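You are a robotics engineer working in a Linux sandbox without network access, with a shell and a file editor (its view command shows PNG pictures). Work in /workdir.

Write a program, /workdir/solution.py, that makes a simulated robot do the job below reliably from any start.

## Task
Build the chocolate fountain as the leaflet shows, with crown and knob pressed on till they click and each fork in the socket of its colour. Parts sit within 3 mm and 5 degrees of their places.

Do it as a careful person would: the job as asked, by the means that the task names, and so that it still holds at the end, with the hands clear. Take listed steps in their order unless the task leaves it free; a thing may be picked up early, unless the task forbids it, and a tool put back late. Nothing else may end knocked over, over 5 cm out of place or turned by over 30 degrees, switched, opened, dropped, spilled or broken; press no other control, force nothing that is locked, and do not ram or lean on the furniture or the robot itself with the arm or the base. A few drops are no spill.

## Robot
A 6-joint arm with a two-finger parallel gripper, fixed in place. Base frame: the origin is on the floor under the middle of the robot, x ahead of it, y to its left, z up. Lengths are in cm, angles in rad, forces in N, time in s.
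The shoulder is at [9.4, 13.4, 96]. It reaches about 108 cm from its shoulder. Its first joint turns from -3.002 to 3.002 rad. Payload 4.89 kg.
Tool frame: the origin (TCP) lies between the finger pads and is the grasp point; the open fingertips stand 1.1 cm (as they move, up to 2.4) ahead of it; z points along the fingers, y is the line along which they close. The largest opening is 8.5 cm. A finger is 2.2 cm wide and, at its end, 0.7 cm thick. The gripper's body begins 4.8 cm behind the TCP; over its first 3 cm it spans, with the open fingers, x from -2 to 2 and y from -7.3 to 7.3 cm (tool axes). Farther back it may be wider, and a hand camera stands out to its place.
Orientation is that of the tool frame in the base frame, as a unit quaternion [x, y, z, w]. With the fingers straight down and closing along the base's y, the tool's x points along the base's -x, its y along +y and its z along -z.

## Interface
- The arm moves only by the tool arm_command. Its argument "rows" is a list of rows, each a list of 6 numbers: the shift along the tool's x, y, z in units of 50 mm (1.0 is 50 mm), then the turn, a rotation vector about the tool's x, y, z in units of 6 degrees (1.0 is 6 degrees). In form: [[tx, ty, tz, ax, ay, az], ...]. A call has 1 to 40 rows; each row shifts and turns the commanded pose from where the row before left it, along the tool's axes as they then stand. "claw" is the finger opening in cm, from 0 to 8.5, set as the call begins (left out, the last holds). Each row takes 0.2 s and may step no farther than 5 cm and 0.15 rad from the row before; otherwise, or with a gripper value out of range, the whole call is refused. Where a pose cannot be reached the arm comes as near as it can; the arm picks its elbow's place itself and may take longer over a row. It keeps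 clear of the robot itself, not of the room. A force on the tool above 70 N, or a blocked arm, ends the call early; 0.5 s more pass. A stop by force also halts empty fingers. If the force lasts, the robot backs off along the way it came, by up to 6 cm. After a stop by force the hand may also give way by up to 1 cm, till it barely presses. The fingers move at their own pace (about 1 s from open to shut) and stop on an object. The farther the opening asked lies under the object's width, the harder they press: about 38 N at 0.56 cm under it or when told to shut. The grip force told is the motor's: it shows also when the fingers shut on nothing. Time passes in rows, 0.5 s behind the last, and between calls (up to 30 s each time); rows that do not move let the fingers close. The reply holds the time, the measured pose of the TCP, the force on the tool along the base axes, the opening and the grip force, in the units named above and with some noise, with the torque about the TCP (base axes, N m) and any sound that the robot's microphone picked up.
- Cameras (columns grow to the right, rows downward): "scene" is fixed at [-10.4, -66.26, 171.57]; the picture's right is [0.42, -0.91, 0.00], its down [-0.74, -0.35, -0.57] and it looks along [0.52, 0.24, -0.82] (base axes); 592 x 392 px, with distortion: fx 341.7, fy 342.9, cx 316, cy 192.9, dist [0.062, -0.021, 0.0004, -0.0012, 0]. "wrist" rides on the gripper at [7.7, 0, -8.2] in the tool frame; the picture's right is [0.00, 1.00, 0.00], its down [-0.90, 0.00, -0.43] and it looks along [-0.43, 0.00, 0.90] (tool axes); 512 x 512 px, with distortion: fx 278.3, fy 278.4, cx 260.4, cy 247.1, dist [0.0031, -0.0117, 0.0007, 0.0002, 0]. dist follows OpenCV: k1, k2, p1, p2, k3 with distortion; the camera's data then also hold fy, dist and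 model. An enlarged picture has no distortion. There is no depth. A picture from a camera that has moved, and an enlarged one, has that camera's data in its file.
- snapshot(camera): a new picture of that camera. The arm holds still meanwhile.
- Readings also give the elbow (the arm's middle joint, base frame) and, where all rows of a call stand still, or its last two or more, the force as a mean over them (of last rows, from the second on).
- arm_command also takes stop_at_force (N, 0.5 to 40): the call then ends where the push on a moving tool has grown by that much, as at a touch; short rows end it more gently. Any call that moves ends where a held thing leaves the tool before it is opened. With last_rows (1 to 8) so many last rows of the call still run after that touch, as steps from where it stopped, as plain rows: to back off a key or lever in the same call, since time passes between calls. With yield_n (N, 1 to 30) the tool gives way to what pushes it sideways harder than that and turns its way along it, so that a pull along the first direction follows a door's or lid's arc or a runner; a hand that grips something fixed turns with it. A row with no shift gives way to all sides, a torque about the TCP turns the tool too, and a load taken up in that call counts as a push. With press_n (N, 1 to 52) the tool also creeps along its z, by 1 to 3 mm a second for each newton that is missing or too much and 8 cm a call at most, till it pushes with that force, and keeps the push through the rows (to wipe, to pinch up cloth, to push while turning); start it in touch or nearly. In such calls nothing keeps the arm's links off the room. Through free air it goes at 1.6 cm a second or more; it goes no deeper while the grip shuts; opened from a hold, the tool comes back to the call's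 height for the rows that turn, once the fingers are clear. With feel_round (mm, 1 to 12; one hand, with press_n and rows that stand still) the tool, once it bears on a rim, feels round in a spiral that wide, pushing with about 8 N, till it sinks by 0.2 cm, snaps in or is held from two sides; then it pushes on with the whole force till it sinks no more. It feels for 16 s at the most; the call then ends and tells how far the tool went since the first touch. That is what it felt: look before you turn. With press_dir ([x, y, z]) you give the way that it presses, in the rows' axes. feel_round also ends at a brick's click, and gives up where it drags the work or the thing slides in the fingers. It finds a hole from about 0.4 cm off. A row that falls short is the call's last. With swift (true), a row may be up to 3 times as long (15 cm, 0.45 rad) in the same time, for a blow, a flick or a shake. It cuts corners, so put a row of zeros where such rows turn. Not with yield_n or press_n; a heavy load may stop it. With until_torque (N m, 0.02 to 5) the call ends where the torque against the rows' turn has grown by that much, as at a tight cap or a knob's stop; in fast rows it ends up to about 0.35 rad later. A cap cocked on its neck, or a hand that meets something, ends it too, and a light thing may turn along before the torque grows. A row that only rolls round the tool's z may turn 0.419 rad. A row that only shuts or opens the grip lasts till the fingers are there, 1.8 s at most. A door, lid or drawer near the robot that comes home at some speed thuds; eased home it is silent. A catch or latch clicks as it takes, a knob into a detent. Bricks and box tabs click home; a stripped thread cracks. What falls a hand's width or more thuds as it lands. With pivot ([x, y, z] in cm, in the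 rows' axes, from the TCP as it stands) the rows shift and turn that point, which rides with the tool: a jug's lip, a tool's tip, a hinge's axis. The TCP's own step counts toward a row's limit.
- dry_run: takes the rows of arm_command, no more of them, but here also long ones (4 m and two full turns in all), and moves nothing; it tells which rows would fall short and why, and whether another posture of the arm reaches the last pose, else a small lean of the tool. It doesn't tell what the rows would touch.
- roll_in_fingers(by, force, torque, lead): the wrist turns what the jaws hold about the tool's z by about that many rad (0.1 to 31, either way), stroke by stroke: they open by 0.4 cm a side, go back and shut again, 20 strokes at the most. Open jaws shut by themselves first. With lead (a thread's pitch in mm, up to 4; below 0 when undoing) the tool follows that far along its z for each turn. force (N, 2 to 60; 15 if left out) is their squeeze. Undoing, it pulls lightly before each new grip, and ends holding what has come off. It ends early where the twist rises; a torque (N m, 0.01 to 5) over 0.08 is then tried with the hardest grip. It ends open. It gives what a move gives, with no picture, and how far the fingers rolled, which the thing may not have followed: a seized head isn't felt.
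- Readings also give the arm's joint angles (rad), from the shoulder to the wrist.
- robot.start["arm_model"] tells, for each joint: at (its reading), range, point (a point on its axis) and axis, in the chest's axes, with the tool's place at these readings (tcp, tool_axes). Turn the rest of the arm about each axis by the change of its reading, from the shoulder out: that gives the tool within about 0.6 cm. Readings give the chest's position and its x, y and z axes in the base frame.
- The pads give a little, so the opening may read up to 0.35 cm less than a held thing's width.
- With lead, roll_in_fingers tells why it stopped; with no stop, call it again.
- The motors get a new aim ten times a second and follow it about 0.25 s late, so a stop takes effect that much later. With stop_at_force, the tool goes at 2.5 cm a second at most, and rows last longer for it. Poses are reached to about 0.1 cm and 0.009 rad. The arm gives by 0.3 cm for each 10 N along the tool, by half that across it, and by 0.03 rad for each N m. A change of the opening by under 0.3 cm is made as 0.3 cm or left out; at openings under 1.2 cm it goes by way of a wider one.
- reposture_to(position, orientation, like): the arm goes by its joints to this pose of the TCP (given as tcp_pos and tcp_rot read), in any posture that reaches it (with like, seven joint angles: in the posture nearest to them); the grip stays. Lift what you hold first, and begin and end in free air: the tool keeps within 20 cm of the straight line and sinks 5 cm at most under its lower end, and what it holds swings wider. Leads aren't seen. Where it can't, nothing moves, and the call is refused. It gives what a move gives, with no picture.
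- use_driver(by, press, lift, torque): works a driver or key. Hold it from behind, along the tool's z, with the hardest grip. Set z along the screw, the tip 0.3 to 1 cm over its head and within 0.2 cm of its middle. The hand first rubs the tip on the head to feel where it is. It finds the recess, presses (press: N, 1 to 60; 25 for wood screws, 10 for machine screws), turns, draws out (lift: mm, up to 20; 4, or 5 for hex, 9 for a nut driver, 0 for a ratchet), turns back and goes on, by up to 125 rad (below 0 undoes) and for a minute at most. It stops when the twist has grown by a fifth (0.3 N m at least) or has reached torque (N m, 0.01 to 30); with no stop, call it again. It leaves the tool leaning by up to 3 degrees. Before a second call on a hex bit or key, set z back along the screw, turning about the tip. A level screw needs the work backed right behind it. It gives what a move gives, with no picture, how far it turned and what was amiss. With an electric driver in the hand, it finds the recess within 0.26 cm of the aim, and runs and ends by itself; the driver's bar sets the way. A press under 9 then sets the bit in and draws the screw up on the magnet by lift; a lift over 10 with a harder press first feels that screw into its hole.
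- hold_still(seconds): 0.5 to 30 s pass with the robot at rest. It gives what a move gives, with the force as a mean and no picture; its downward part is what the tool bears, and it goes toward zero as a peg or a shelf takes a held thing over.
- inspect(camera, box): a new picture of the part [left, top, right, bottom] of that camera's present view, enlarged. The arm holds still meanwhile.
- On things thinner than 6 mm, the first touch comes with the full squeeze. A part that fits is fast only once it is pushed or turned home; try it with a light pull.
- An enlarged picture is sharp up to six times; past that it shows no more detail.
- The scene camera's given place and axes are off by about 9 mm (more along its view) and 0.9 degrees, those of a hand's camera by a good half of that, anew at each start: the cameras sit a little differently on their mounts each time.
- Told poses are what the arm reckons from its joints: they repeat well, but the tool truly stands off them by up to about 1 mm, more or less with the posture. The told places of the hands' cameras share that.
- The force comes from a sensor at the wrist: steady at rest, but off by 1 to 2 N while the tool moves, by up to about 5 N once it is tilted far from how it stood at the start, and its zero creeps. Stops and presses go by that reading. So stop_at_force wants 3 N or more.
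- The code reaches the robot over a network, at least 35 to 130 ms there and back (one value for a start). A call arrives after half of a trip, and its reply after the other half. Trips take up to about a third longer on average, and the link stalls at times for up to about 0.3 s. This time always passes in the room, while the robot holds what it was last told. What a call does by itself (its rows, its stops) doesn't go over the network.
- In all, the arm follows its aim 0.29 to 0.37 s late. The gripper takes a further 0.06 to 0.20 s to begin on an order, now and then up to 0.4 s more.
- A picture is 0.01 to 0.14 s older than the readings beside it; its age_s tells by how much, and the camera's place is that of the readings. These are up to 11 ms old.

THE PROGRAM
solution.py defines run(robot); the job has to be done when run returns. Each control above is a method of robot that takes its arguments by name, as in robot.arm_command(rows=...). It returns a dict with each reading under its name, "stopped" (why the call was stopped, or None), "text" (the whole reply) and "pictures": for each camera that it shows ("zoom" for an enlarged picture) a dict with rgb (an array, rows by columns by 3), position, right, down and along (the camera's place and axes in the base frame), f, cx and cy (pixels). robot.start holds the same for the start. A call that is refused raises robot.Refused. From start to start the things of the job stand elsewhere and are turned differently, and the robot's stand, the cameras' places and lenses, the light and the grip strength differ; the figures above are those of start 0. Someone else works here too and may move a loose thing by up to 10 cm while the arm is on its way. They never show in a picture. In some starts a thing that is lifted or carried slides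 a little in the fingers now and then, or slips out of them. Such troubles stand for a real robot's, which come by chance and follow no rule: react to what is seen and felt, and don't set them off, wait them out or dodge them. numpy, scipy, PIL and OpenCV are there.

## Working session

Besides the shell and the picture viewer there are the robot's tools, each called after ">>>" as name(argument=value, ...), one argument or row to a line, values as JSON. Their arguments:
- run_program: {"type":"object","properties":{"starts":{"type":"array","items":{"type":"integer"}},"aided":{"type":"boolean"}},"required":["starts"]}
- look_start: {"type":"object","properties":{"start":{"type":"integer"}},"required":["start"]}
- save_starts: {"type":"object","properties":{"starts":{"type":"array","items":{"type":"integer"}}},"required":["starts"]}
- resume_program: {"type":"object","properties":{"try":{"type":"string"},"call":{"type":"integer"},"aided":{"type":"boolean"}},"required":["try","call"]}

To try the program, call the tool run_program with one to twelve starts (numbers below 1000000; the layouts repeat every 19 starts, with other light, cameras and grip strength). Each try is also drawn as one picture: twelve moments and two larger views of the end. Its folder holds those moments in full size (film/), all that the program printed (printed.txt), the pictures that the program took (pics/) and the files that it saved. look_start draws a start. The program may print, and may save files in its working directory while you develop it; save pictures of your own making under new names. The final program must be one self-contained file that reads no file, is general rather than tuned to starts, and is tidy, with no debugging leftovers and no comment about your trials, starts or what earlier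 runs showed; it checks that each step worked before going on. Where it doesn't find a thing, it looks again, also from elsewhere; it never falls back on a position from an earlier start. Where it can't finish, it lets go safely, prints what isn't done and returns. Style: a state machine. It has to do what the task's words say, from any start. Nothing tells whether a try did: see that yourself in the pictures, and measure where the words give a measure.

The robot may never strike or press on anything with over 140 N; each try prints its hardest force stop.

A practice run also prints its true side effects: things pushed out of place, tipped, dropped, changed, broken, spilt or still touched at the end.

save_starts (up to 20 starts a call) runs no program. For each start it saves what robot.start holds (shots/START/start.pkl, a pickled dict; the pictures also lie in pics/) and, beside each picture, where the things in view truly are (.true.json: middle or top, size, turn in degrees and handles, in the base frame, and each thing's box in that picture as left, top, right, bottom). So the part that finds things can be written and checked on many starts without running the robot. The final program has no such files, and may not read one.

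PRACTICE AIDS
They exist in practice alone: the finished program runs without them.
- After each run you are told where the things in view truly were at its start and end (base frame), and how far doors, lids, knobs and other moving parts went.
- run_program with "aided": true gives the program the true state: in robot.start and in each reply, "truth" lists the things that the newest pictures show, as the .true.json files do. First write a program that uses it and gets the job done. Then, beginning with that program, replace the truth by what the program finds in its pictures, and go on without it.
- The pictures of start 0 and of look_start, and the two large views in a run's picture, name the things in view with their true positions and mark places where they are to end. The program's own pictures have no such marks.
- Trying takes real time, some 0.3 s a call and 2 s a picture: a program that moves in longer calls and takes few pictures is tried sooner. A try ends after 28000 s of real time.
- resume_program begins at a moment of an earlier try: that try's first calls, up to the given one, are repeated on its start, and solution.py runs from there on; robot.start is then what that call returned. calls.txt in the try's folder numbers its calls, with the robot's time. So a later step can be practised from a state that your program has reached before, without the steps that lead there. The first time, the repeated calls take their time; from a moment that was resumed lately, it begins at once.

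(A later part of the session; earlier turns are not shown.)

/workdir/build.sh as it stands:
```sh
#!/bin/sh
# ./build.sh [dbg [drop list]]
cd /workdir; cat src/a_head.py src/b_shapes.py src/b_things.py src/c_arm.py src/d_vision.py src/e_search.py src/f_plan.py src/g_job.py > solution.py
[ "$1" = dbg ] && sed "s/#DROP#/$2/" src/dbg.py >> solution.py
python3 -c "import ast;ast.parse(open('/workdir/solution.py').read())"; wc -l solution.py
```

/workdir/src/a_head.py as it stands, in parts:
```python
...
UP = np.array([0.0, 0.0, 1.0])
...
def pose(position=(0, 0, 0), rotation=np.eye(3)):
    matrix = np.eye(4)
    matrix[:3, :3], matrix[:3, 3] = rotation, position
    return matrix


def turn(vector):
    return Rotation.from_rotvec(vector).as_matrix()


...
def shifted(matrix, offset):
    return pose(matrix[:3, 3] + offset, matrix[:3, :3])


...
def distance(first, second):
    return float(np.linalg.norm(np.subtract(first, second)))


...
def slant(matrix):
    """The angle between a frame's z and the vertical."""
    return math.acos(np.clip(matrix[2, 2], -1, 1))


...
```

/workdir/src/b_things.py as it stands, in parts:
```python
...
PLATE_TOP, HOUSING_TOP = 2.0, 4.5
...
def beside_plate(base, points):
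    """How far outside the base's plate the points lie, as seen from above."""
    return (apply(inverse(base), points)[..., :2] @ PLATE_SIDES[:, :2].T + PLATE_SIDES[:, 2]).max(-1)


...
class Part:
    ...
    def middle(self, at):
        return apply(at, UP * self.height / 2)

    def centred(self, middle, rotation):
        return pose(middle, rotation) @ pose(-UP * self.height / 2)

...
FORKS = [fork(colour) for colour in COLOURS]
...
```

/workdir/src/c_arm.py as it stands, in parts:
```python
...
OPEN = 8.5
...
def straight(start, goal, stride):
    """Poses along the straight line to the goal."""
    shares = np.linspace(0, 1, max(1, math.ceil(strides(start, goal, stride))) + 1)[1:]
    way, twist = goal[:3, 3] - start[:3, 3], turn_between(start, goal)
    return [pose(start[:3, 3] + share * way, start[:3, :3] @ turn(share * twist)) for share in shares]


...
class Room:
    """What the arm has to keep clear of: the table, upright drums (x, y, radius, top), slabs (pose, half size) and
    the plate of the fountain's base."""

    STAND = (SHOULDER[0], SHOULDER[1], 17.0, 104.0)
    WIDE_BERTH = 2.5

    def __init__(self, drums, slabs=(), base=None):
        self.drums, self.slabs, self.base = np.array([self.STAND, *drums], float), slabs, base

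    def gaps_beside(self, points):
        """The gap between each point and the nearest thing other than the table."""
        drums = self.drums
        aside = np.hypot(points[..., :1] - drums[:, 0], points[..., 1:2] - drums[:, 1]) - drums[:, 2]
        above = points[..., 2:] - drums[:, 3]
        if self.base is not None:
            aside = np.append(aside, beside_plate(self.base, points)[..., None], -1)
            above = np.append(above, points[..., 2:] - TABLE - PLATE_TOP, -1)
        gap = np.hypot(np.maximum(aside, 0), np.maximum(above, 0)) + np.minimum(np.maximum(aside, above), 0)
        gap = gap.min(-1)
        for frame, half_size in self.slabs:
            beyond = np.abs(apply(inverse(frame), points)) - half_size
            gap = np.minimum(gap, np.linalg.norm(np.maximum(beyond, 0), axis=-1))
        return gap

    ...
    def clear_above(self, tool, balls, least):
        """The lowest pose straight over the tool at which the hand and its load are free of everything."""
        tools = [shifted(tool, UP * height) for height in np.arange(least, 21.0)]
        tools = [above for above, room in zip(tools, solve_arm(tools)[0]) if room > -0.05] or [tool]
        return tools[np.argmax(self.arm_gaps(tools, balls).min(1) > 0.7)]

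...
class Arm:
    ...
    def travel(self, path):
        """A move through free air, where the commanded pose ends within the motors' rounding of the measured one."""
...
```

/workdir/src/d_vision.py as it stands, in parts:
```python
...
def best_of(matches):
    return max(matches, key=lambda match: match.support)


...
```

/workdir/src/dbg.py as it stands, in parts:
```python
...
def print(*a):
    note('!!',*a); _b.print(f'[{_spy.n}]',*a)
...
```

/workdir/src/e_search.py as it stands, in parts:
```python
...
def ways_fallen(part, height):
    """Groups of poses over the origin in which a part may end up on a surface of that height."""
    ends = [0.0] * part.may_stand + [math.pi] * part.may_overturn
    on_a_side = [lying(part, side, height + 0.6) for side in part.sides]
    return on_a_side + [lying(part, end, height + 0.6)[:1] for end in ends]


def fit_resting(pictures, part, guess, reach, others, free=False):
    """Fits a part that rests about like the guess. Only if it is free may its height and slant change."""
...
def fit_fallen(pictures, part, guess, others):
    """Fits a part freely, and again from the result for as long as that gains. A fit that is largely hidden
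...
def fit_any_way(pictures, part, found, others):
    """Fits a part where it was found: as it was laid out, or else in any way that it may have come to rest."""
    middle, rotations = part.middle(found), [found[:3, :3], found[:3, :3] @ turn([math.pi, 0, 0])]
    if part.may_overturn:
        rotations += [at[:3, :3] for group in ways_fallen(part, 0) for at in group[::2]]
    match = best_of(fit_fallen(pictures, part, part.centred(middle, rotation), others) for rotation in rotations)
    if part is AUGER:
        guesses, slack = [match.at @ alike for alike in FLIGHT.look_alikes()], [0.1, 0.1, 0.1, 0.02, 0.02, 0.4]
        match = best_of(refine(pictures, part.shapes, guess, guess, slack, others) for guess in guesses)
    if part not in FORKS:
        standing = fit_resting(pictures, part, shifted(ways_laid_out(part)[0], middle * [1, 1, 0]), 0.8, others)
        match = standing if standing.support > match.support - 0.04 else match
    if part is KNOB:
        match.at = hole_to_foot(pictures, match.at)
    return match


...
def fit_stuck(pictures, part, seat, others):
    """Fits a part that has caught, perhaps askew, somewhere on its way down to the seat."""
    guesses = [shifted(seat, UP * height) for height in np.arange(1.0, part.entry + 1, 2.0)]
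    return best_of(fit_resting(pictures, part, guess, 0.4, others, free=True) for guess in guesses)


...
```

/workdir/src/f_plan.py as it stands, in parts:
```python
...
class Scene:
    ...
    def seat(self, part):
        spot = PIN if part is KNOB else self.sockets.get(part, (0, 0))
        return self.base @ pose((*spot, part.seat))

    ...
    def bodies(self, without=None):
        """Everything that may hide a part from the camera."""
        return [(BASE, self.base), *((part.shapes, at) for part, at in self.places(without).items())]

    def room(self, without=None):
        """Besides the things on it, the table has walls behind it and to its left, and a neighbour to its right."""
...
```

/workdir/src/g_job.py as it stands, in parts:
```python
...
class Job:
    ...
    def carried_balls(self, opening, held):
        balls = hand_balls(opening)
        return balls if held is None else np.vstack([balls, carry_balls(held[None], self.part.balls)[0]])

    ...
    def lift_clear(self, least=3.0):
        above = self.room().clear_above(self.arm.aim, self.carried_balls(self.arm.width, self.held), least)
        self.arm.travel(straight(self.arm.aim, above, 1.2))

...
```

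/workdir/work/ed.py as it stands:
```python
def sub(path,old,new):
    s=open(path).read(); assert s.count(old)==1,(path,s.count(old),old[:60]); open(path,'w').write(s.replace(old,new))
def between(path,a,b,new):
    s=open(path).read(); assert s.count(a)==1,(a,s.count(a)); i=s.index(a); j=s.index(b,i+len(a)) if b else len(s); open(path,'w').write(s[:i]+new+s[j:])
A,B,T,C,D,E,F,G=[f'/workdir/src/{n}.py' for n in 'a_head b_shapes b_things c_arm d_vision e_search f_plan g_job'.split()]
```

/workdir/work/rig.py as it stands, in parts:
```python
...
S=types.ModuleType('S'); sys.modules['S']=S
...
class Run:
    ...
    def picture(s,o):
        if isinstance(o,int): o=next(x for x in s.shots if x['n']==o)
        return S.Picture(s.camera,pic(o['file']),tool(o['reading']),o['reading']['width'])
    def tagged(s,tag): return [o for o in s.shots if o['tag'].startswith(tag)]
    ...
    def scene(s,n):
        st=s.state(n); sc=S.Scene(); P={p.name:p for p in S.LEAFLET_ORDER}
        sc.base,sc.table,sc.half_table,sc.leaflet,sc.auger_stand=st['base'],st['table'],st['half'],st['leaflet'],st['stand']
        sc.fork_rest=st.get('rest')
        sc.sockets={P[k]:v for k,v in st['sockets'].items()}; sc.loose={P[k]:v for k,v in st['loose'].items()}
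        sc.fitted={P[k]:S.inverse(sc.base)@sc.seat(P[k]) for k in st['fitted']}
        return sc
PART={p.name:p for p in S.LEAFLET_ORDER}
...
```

View /tmp/t.png

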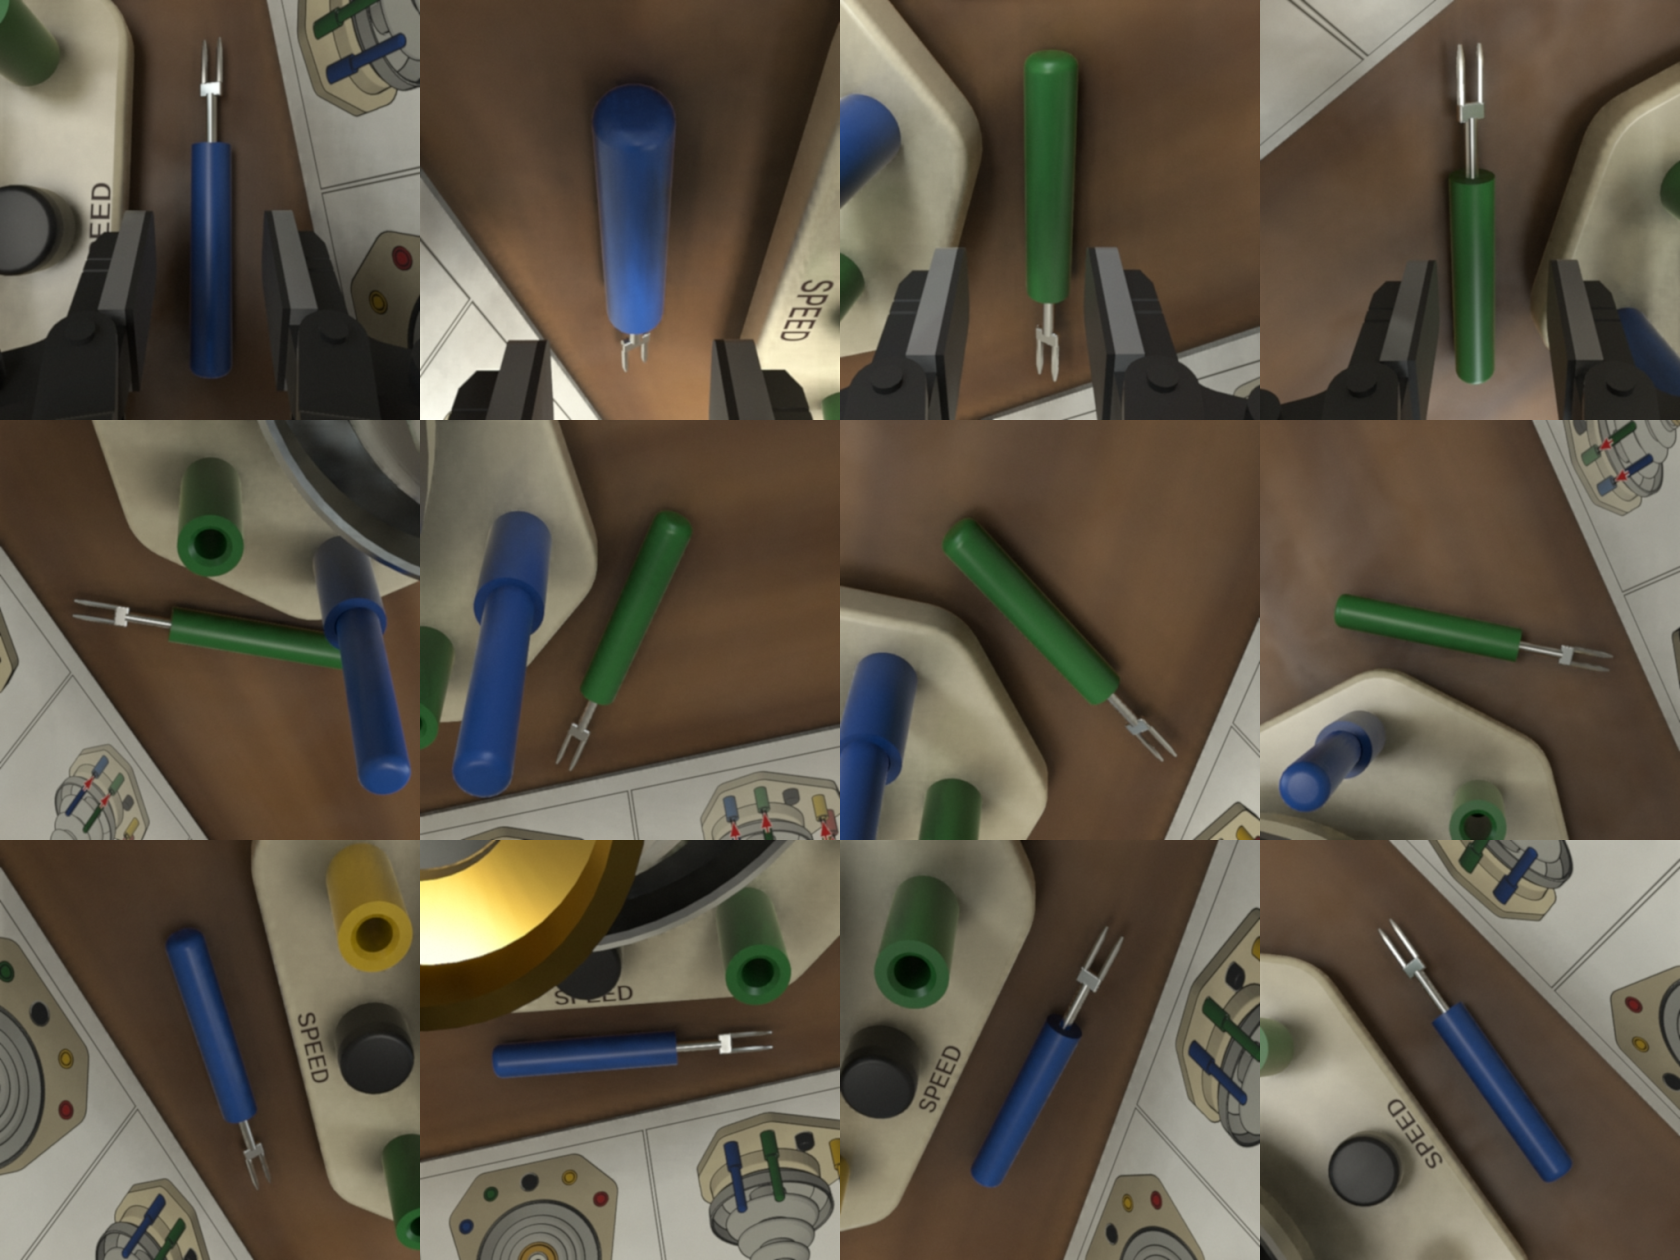

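```bash
cd /workdir && cat > /tmp/e.py <<'E'
import sys; sys.path.insert(0,'work')
from ed import *
sub(C,'''    WIDE_BERTH = 2.5
''','''    WIDE_BERTH, PLATE_MARGIN = 2.5, 0.3
''')
sub(C,"beside_plate(self.base, points)[..., None], -1)","beside_plate(self.base, points)[..., None] - self.PLATE_MARGIN, -1)")
sub(G,'''        above = self.room().clear_above(self.arm.aim, self.carried_balls(self.arm.width, self.held), least)
        self.arm.travel(straight(self.arm.aim, above, 1.2))''','''        """Rises till the load is free or, with none, till the fingers have room to open."""
        balls = self.carried_balls(OPEN if self.held is None else self.arm.width, self.held)
        self.arm.travel(straight(self.arm.aim, self.room().clear_above(self.arm.aim, balls, least), 1.2))''')
sub(E,'''    middle, rotations = part.middle(found), [found[:3, :3], found[:3, :3] @ turn([math.pi, 0, 0])]
    if part.may_overturn:
        rotations += [at[:3, :3] for group in ways_fallen(part, 0) for at in group[::2]]
    match = best_of(fit_fallen(pictures, part, part.centred(middle, rotation), others) for rotation in rotations)
''','''    middle, boldest = part.middle(found), part.grip if part in FORKS else part.height / 2
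    guesses = [found, found @ pose(UP * 2 * boldest, turn([math.pi, 0, 0]))]
    if part.may_overturn:
        guesses += [part.centred(middle, at[:3, :3]) for group in ways_fallen(part, 0) for at in group[::2]]
    match = best_of(fit_fallen(pictures, part, guess, others) for guess in guesses)
''')
sub(E,'''    """Fits a part where it was found: as it was laid out, or else in any way that it may have come to rest."""
''','''    """Fits a part where it was found: as it was laid out, or else in any way that it may have come to rest. It may
    have been seen end for end about its boldest piece."""
''')
sub(E,'''    """Fits a part that has caught, perhaps askew, somewhere on its way down to the seat."""
    guesses = [shifted(seat, UP * height) for height in np.arange(1.0, part.entry + 1, 2.0)]
    return best_of(fit_resting(pictures, part, guess, 0.4, others, free=True) for guess in guesses)
''','''    """Fits a part that has caught, perhaps askew, on its way down to the seat. A fork may stand beside its socket."""
    guesses = [(shifted(seat, UP * height), 0.4) for height in np.arange(1.0, part.entry + 1, 2.0)]
    if part in FORKS:
        guesses.append((shifted(seat, UP * (PLATE_TOP - part.seat)), 3.6))
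    return best_of(fit_resting(pictures, part, guess, reach, others, free=True) for guess, reach in guesses)
''')
E
python3 /tmp/e.py && cat > /tmp/v.py <<'E'
import sys,time; sys.path.insert(0,'work')
from rig import *
for run,name in (('051_start188','red fork'),('051_start190','blue fork'),('051_start186','blue fork'),('051_start182','green fork'),('051_start182','blue fork'),('051_start188','blue fork'),('051_start188','yellow fork')):
    R=Run(run); P=PART[name]; os_=R.tagged('search '+name)[:3]; sc=R.scene(os_[0]['n']); sc.loose.pop(P); t=time.time()
    m=S.fit_stuck([R.picture(o) for o in os_],P,sc.seat(P),sc.bodies(P)); print(run,name,round(m.support,2),m.points,np.round(P.middle(m.at),1),round(math.degrees(S.slant(m.at))),round(time.time()-t))
for run in ('051_start182','051_start187','051_start188','051_start190','045_start174','042_start170'):
    R=Run(run)
    for a,b in zip(R.states,R.states[1:]):
        if a['state']=='examine' and 'fork' in a['part']:
            P=PART[a['part']]; sc=R.scene(a['n']); ps=[R.picture(o) for o in R.shots if a['n']<o['n']<=b['n']]
            m=S.fit_any_way(ps,P,sc.loose[P],sc.bodies(P)); was=b['loose'].get(a['part'])
            d=None if was is None else S.distance(P.middle(was),P.middle(m.at))
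            if d is None or d>0.15: print(run,a['n'],P.name,round(m.support,2),np.round(P.middle(m.at),1),d)
E
python3 /tmp/v.py
```

```text
051_start188 red fork 0.74 333 [ 50.1 -58.5  81.1] 0 3
051_start190 blue fork 0.82 245 [ 58.7 -43.6  81.2] 0 3
051_start186 blue fork 0.0 305 [ 56.  -48.8  81.9] 17 3
051_start182 green fork 0.0 287 [ 48.5 -73.8  82. ] 3 3
051_start182 blue fork 0.0 295 [ 54.1 -71.9  82.6] 3 2
051_start188 blue fork 0.0 308 [ 64.3 -53.5  83.1] 5 2
051_start188 yellow fork 0.21 331 [ 51.2 -59.4  84. ] 2 2
051_start182 447 green fork 0.51 [ 41.8 -70.6  76.7] None
051_start182 518 green fork 0.36 [ 42.2 -70.3  79.6] None
051_start187 688 green fork 0.5 [ 67.1 -60.6  74.6] None
051_start190 269 blue fork 0.7 [ 58.7 -43.6  84.6] None
```

```bash
cd /workdir && grep -m1 "SEARCH BLUE" runs/051_start190/log.txt; sed -n '258,270p' runs/051_start190/calls.txt | grep snap; sed -n '795,808p' runs/051_start187/calls.txt | grep -v arm_; sed -n '783,796p' runs/051_start187/calls.txt | grep snap; ./build.sh dbg "RESUME=('051_start190',259,'blue fork')"
```

```text
[259 431s] SEARCH BLUE FORK cpu 41
263 438.2 s snapshot
266 442.3 s snapshot
269 445.2 s snapshot
795 1616.8 s snapshot
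796 1623.2 s dry_run
798 1629.2 s inspect
799 1629.3 s dry_run
801 1632.9 s inspect
802 1633.1 s dry_run
804 1636.1 s inspect
805 1636.2 s dry_run
807 1639.0 s inspect
808 1656.3 s dry_run
789 1609.1 s snapshot
792 1612.8 s snapshot
795 1616.8 s snapshot
2127 solution.py
```

```bash
cd /workdir; cat build.sh; grep -n "RESUME" solution.py | head; awk 'length>120' solution.py | head; wc -l solution.py; ls runs | tail -5
```

```text
#!/bin/sh
# ./build.sh [dbg [drop list]]
cd /workdir; cat src/a_head.py src/b_shapes.py src/b_things.py src/c_arm.py src/d_vision.py src/e_search.py src/f_plan.py src/g_job.py > solution.py
[ "$1" = dbg ] && sed "s/#DROP#/$2/" src/dbg.py >> solution.py
python3 -c "import ast;ast.parse(open('/workdir/solution.py').read())"; wc -l solution.py
2084:DROP=[]; RESUME=None
2085:RESUME=('051_start190',259,'blue fork')
2108:    global RESUME
2109:    if not RESUME: return _survey(s)
2110:    (folder,n,name),RESUME=RESUME,None
        s._r=robot; s.start=robot.start; s.Refused=robot.Refused; s.log=[]; s.n=0; s.truth={t['name']:t for t in robot.start.get('truth',[])}; s.t=0; s.tag=''
            s.log.append(dict(n=s.n,call=name,tag=s.tag,args={a:b for a,b in k.items() if a!='rows'},rows=len(k.get('rows',[])),**{a:b for a,b in rep.items() if a not in('pictures',)}))
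            if rep.get('stopped') and name!='dry_run': note('    stop',rep['stopped'][:60],np.array(rep['tcp_pos']),np.array(rep['wrist_force']),rep['width'],rep.get('heard',''))
    _b.print(f'[{_spy.n} {_spy.t:.0f}s]',*[np.round(x,2).tolist() if isinstance(x,np.ndarray) else round(float(x),2) if isinstance(x,float) else x for x in a],file=_file)
    return next((t for n,t in _spy.truth.items() if n.replace('fountain ','').replace('dipping ','').replace('speed ','')==part.name),None)
        _states.append(dict(n=_spy.n,state=name,part=s.part and s.part.name,mount=s.camera.mount,base=s.scene.base,held=s.held,loose={p.name:a for p,a in s.scene.loose.items()},fitted=[p.name for p in s.scene.fitted],table=s.scene.table,half=s.scene.half_table,leaflet=s.scene.leaflet,stand=s.scene.auger_stand,rest=s.scene.fork_rest,aim=s.arm.aim,sockets={p.name:a for p,a in s.scene.sockets.items()}))
def _m(label,part,m): note('  ',label,part.name,m.support,m.points,*((part.middle(m.at),round(math.degrees(slant(m.at)),1)) if m.at is not None else ()),_err(part,m.at))
_wrap(globals(),'fit_held',lambda r,p,part,e,*a,**k:(_m('held',part,r),note('     moved',part.middle(r.at)-part.middle(e))))
_wrap(globals(),'fit_resting',lambda r,ps,part,*a,**k:_m('look',part,r) if _spy.tag.split()[0] in('approach','grasp') else None)
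_wrap(Job,'fit_seated',lambda r,s,ps,part:(_m('seated',part,r),note('     off',part.middle(r.at)-part.middle(s.scene.seat(part)))))
2127 solution.py
051_start183
051_start186
051_start187
051_start188
051_start190
```

>>> resume_program(
  try="051_start190",
  call=269,
)

```text
start 190: the program ran to its end; ended at 652 s after 128 calls; force stops 0; side effects: none; picture: runs/052_start190/film.png
truly, at the start (base frame, cm): fountain base middle [48.3, -46.9, 77.5], turned 46.0 degrees; fountain basin middle [71.4, -37.4, 75.7], turned -136.0 degrees; auger middle [32.6, -62.2, 81.0], turned -110.0 degrees; fountain column middle [25.1, -51.2, 81.1], turned -26.0 degrees; large tier middle [25.1, -76.8, 75.2], turned 97.0 degrees; medium tier middle [80.1, -24.2, 75.2], turned 143.0 degrees; small tier middle [90.4, -17.3, 75.2], turned -31.0 degrees; green dipping fork middle [60.3, -12.3, 76.0], turned -114.0 degrees; red dipping fork middle [58.6, -16.0, 76.0], turned -114.0 degrees; blue dipping fork middle [57.0, -19.6, 76.0], turned -114.0 degrees; yellow dipping fork middle [55.3, -23.4, 76.0], turned -114.0 degrees; fountain crown middle [75.5, -13.3, 75.1], turned -142.0 degrees; speed knob middle [34.3, -32.7, 74.9], turned -149.0 degrees; fork rest middle [57.9, -18.0, 74.9], turned -114.0 degrees
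truly, at the end (base frame, cm): fountain base middle [48.3, -46.9, 77.5], turned 46.0 degrees; fountain basin middle [46.5, -45.0, 80.2], turned -129.0 degrees; auger middle [46.4, -45.1, 85.6], turned 45.0 degrees; fountain column middle [46.4, -45.1, 85.9], turned 45.0 degrees; large tier middle [46.4, -45.0, 83.8], turned 122.0 degrees; medium tier middle [46.4, -45.1, 87.0], turned 109.0 degrees; small tier middle [46.4, -45.1, 90.0], turned -75.0 degrees; green dipping fork middle [57.2, -48.3, 81.7], turned -178.0 degrees; red dipping fork middle [44.9, -55.8, 81.7], turned 161.0 degrees; blue dipping fork middle [57.1, -43.2, 81.7], turned -70.0 degrees; yellow dipping fork middle [49.9, -55.8, 81.7], turned 149.0 degrees; fountain crown middle [46.4, -45.1, 93.3], turned 175.0 degrees; speed knob middle [53.9, -52.4, 76.9], turned -174.0 degrees
[128] The fountain is built.
```

```bash
cd /workdir; ./build.sh dbg "RESUME=('051_start187',785,'green fork')"; cat runs/052_start190/printed.txt | tail -5; grep -v "^\[.*\]    " runs/052_start190/log.txt | head -60
```

```text
2127 solution.py
[128] The fountain is built.
[0 0s] SEARCH BLUE FORK cpu 0
[9 456s] EXAMINE BLUE FORK cpu 9
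[21 478s] APPROACH BLUE FORK cpu 11
[25 486s] GRASP BLUE FORK cpu 11
[32 495s] CARRY BLUE FORK cpu 12
[34 499s] ALIGN BLUE FORK cpu 12
[39 503s] FIT BLUE FORK cpu 12
[42 511s] VERIFY BLUE FORK cpu 12
[44 512s] CHOOSE BLUE FORK cpu 12
[44 512s] APPROACH GREEN FORK cpu 12
[48 519s] GRASP GREEN FORK cpu 13
[57 531s] CARRY GREEN FORK cpu 14
[59 539s] ALIGN GREEN FORK cpu 14
[64 543s] FIT GREEN FORK cpu 15
[67 550s] VERIFY GREEN FORK cpu 15
[69 552s] CHOOSE GREEN FORK cpu 15
[69 552s] APPROACH YELLOW FORK cpu 15
[73 561s] GRASP YELLOW FORK cpu 16
[80 570s] CARRY YELLOW FORK cpu 17
[82 578s] ALIGN YELLOW FORK cpu 17
[87 582s] FIT YELLOW FORK cpu 18
[90 590s] VERIFY YELLOW FORK cpu 18
[92 592s] CHOOSE YELLOW FORK cpu 18
[92 592s] APPROACH RED FORK cpu 18
[96 600s] GRASP RED FORK cpu 19
[103 609s] CARRY RED FORK cpu 20
[105 618s] ALIGN RED FORK cpu 20
[110 622s] FIT RED FORK cpu 21
[113 630s] VERIFY RED FORK cpu 21
[115 631s] CHOOSE RED FORK cpu 21
[115 631s] INSPECT RED FORK cpu 21
[125 645s] PARK RED FORK cpu 22
[128 652s] !! The fountain is built.
[128 652s] cpu 21.97 MB 217
```

>>> resume_program(
  try="051_start187",
  call=795,
)

```text
start 187: the program ran to its end; ended at 2007 s after 177 calls; force stops 0; side effects: none; picture: runs/053_start187/film.png
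truly, at the start (base frame, cm): fountain base middle [55.0, -59.2, 77.5], turned 34.0 degrees; fountain basin middle [74.0, -39.0, 75.7], turned -136.0 degrees; auger middle [33.5, -51.8, 81.0], turned -97.0 degrees; fountain column middle [19.3, -64.9, 81.1], turned 80.0 degrees; large tier middle [48.4, -84.4, 75.2], turned -22.0 degrees; medium tier middle [100.7, -39.7, 75.2], turned 169.0 degrees; small tier middle [73.0, -13.1, 75.2], turned 151.0 degrees; green dipping fork middle [63.8, -19.3, 76.0], turned -128.0 degrees; red dipping fork middle [61.3, -22.4, 76.0], turned -128.0 degrees; blue dipping fork middle [58.8, -25.6, 76.0], turned -128.0 degrees; yellow dipping fork middle [56.3, -28.8, 76.0], turned -128.0 degrees; fountain crown middle [88.6, -14.3, 75.1], turned -43.0 degrees; speed knob middle [41.9, -34.8, 74.9], turned -173.0 degrees; fork rest middle [60.2, -24.2, 74.9], turned -128.0 degrees
truly, at the end (base frame, cm): fountain base middle [54.8, -58.9, 77.5], turned 34.0 degrees; fountain basin middle [53.3, -56.6, 80.2], turned -162.0 degrees; auger middle [53.3, -56.7, 85.6], turned 37.0 degrees; fountain column middle [53.3, -56.8, 85.9], turned 153.0 degrees; large tier middle [53.3, -56.8, 83.8], turned -7.0 degrees; medium tier middle [53.3, -56.8, 87.0], turned 133.0 degrees; small tier middle [53.3, -56.7, 90.0], turned 116.0 degrees; green dipping fork middle [63.2, -62.0, 81.7], turned 66.0 degrees; red dipping fork middle [49.6, -66.8, 81.7], turned 140.0 degrees; blue dipping fork middle [64.2, -57.0, 81.7], turned -157.0 degrees; yellow dipping fork middle [54.5, -67.8, 81.7], turned 115.0 degrees; fountain crown middle [53.3, -56.8, 93.3], turned -80.0 degrees; speed knob middle [59.2, -65.4, 76.9], turned 142.0 degrees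; auger stand middle [33.5, -51.8, 75.2], turned -97.0 degrees
[32] green fork, drag: the fingertips do not come down on it
[36] green fork, search: there is no place to look from
[177] The fountain is built.
```

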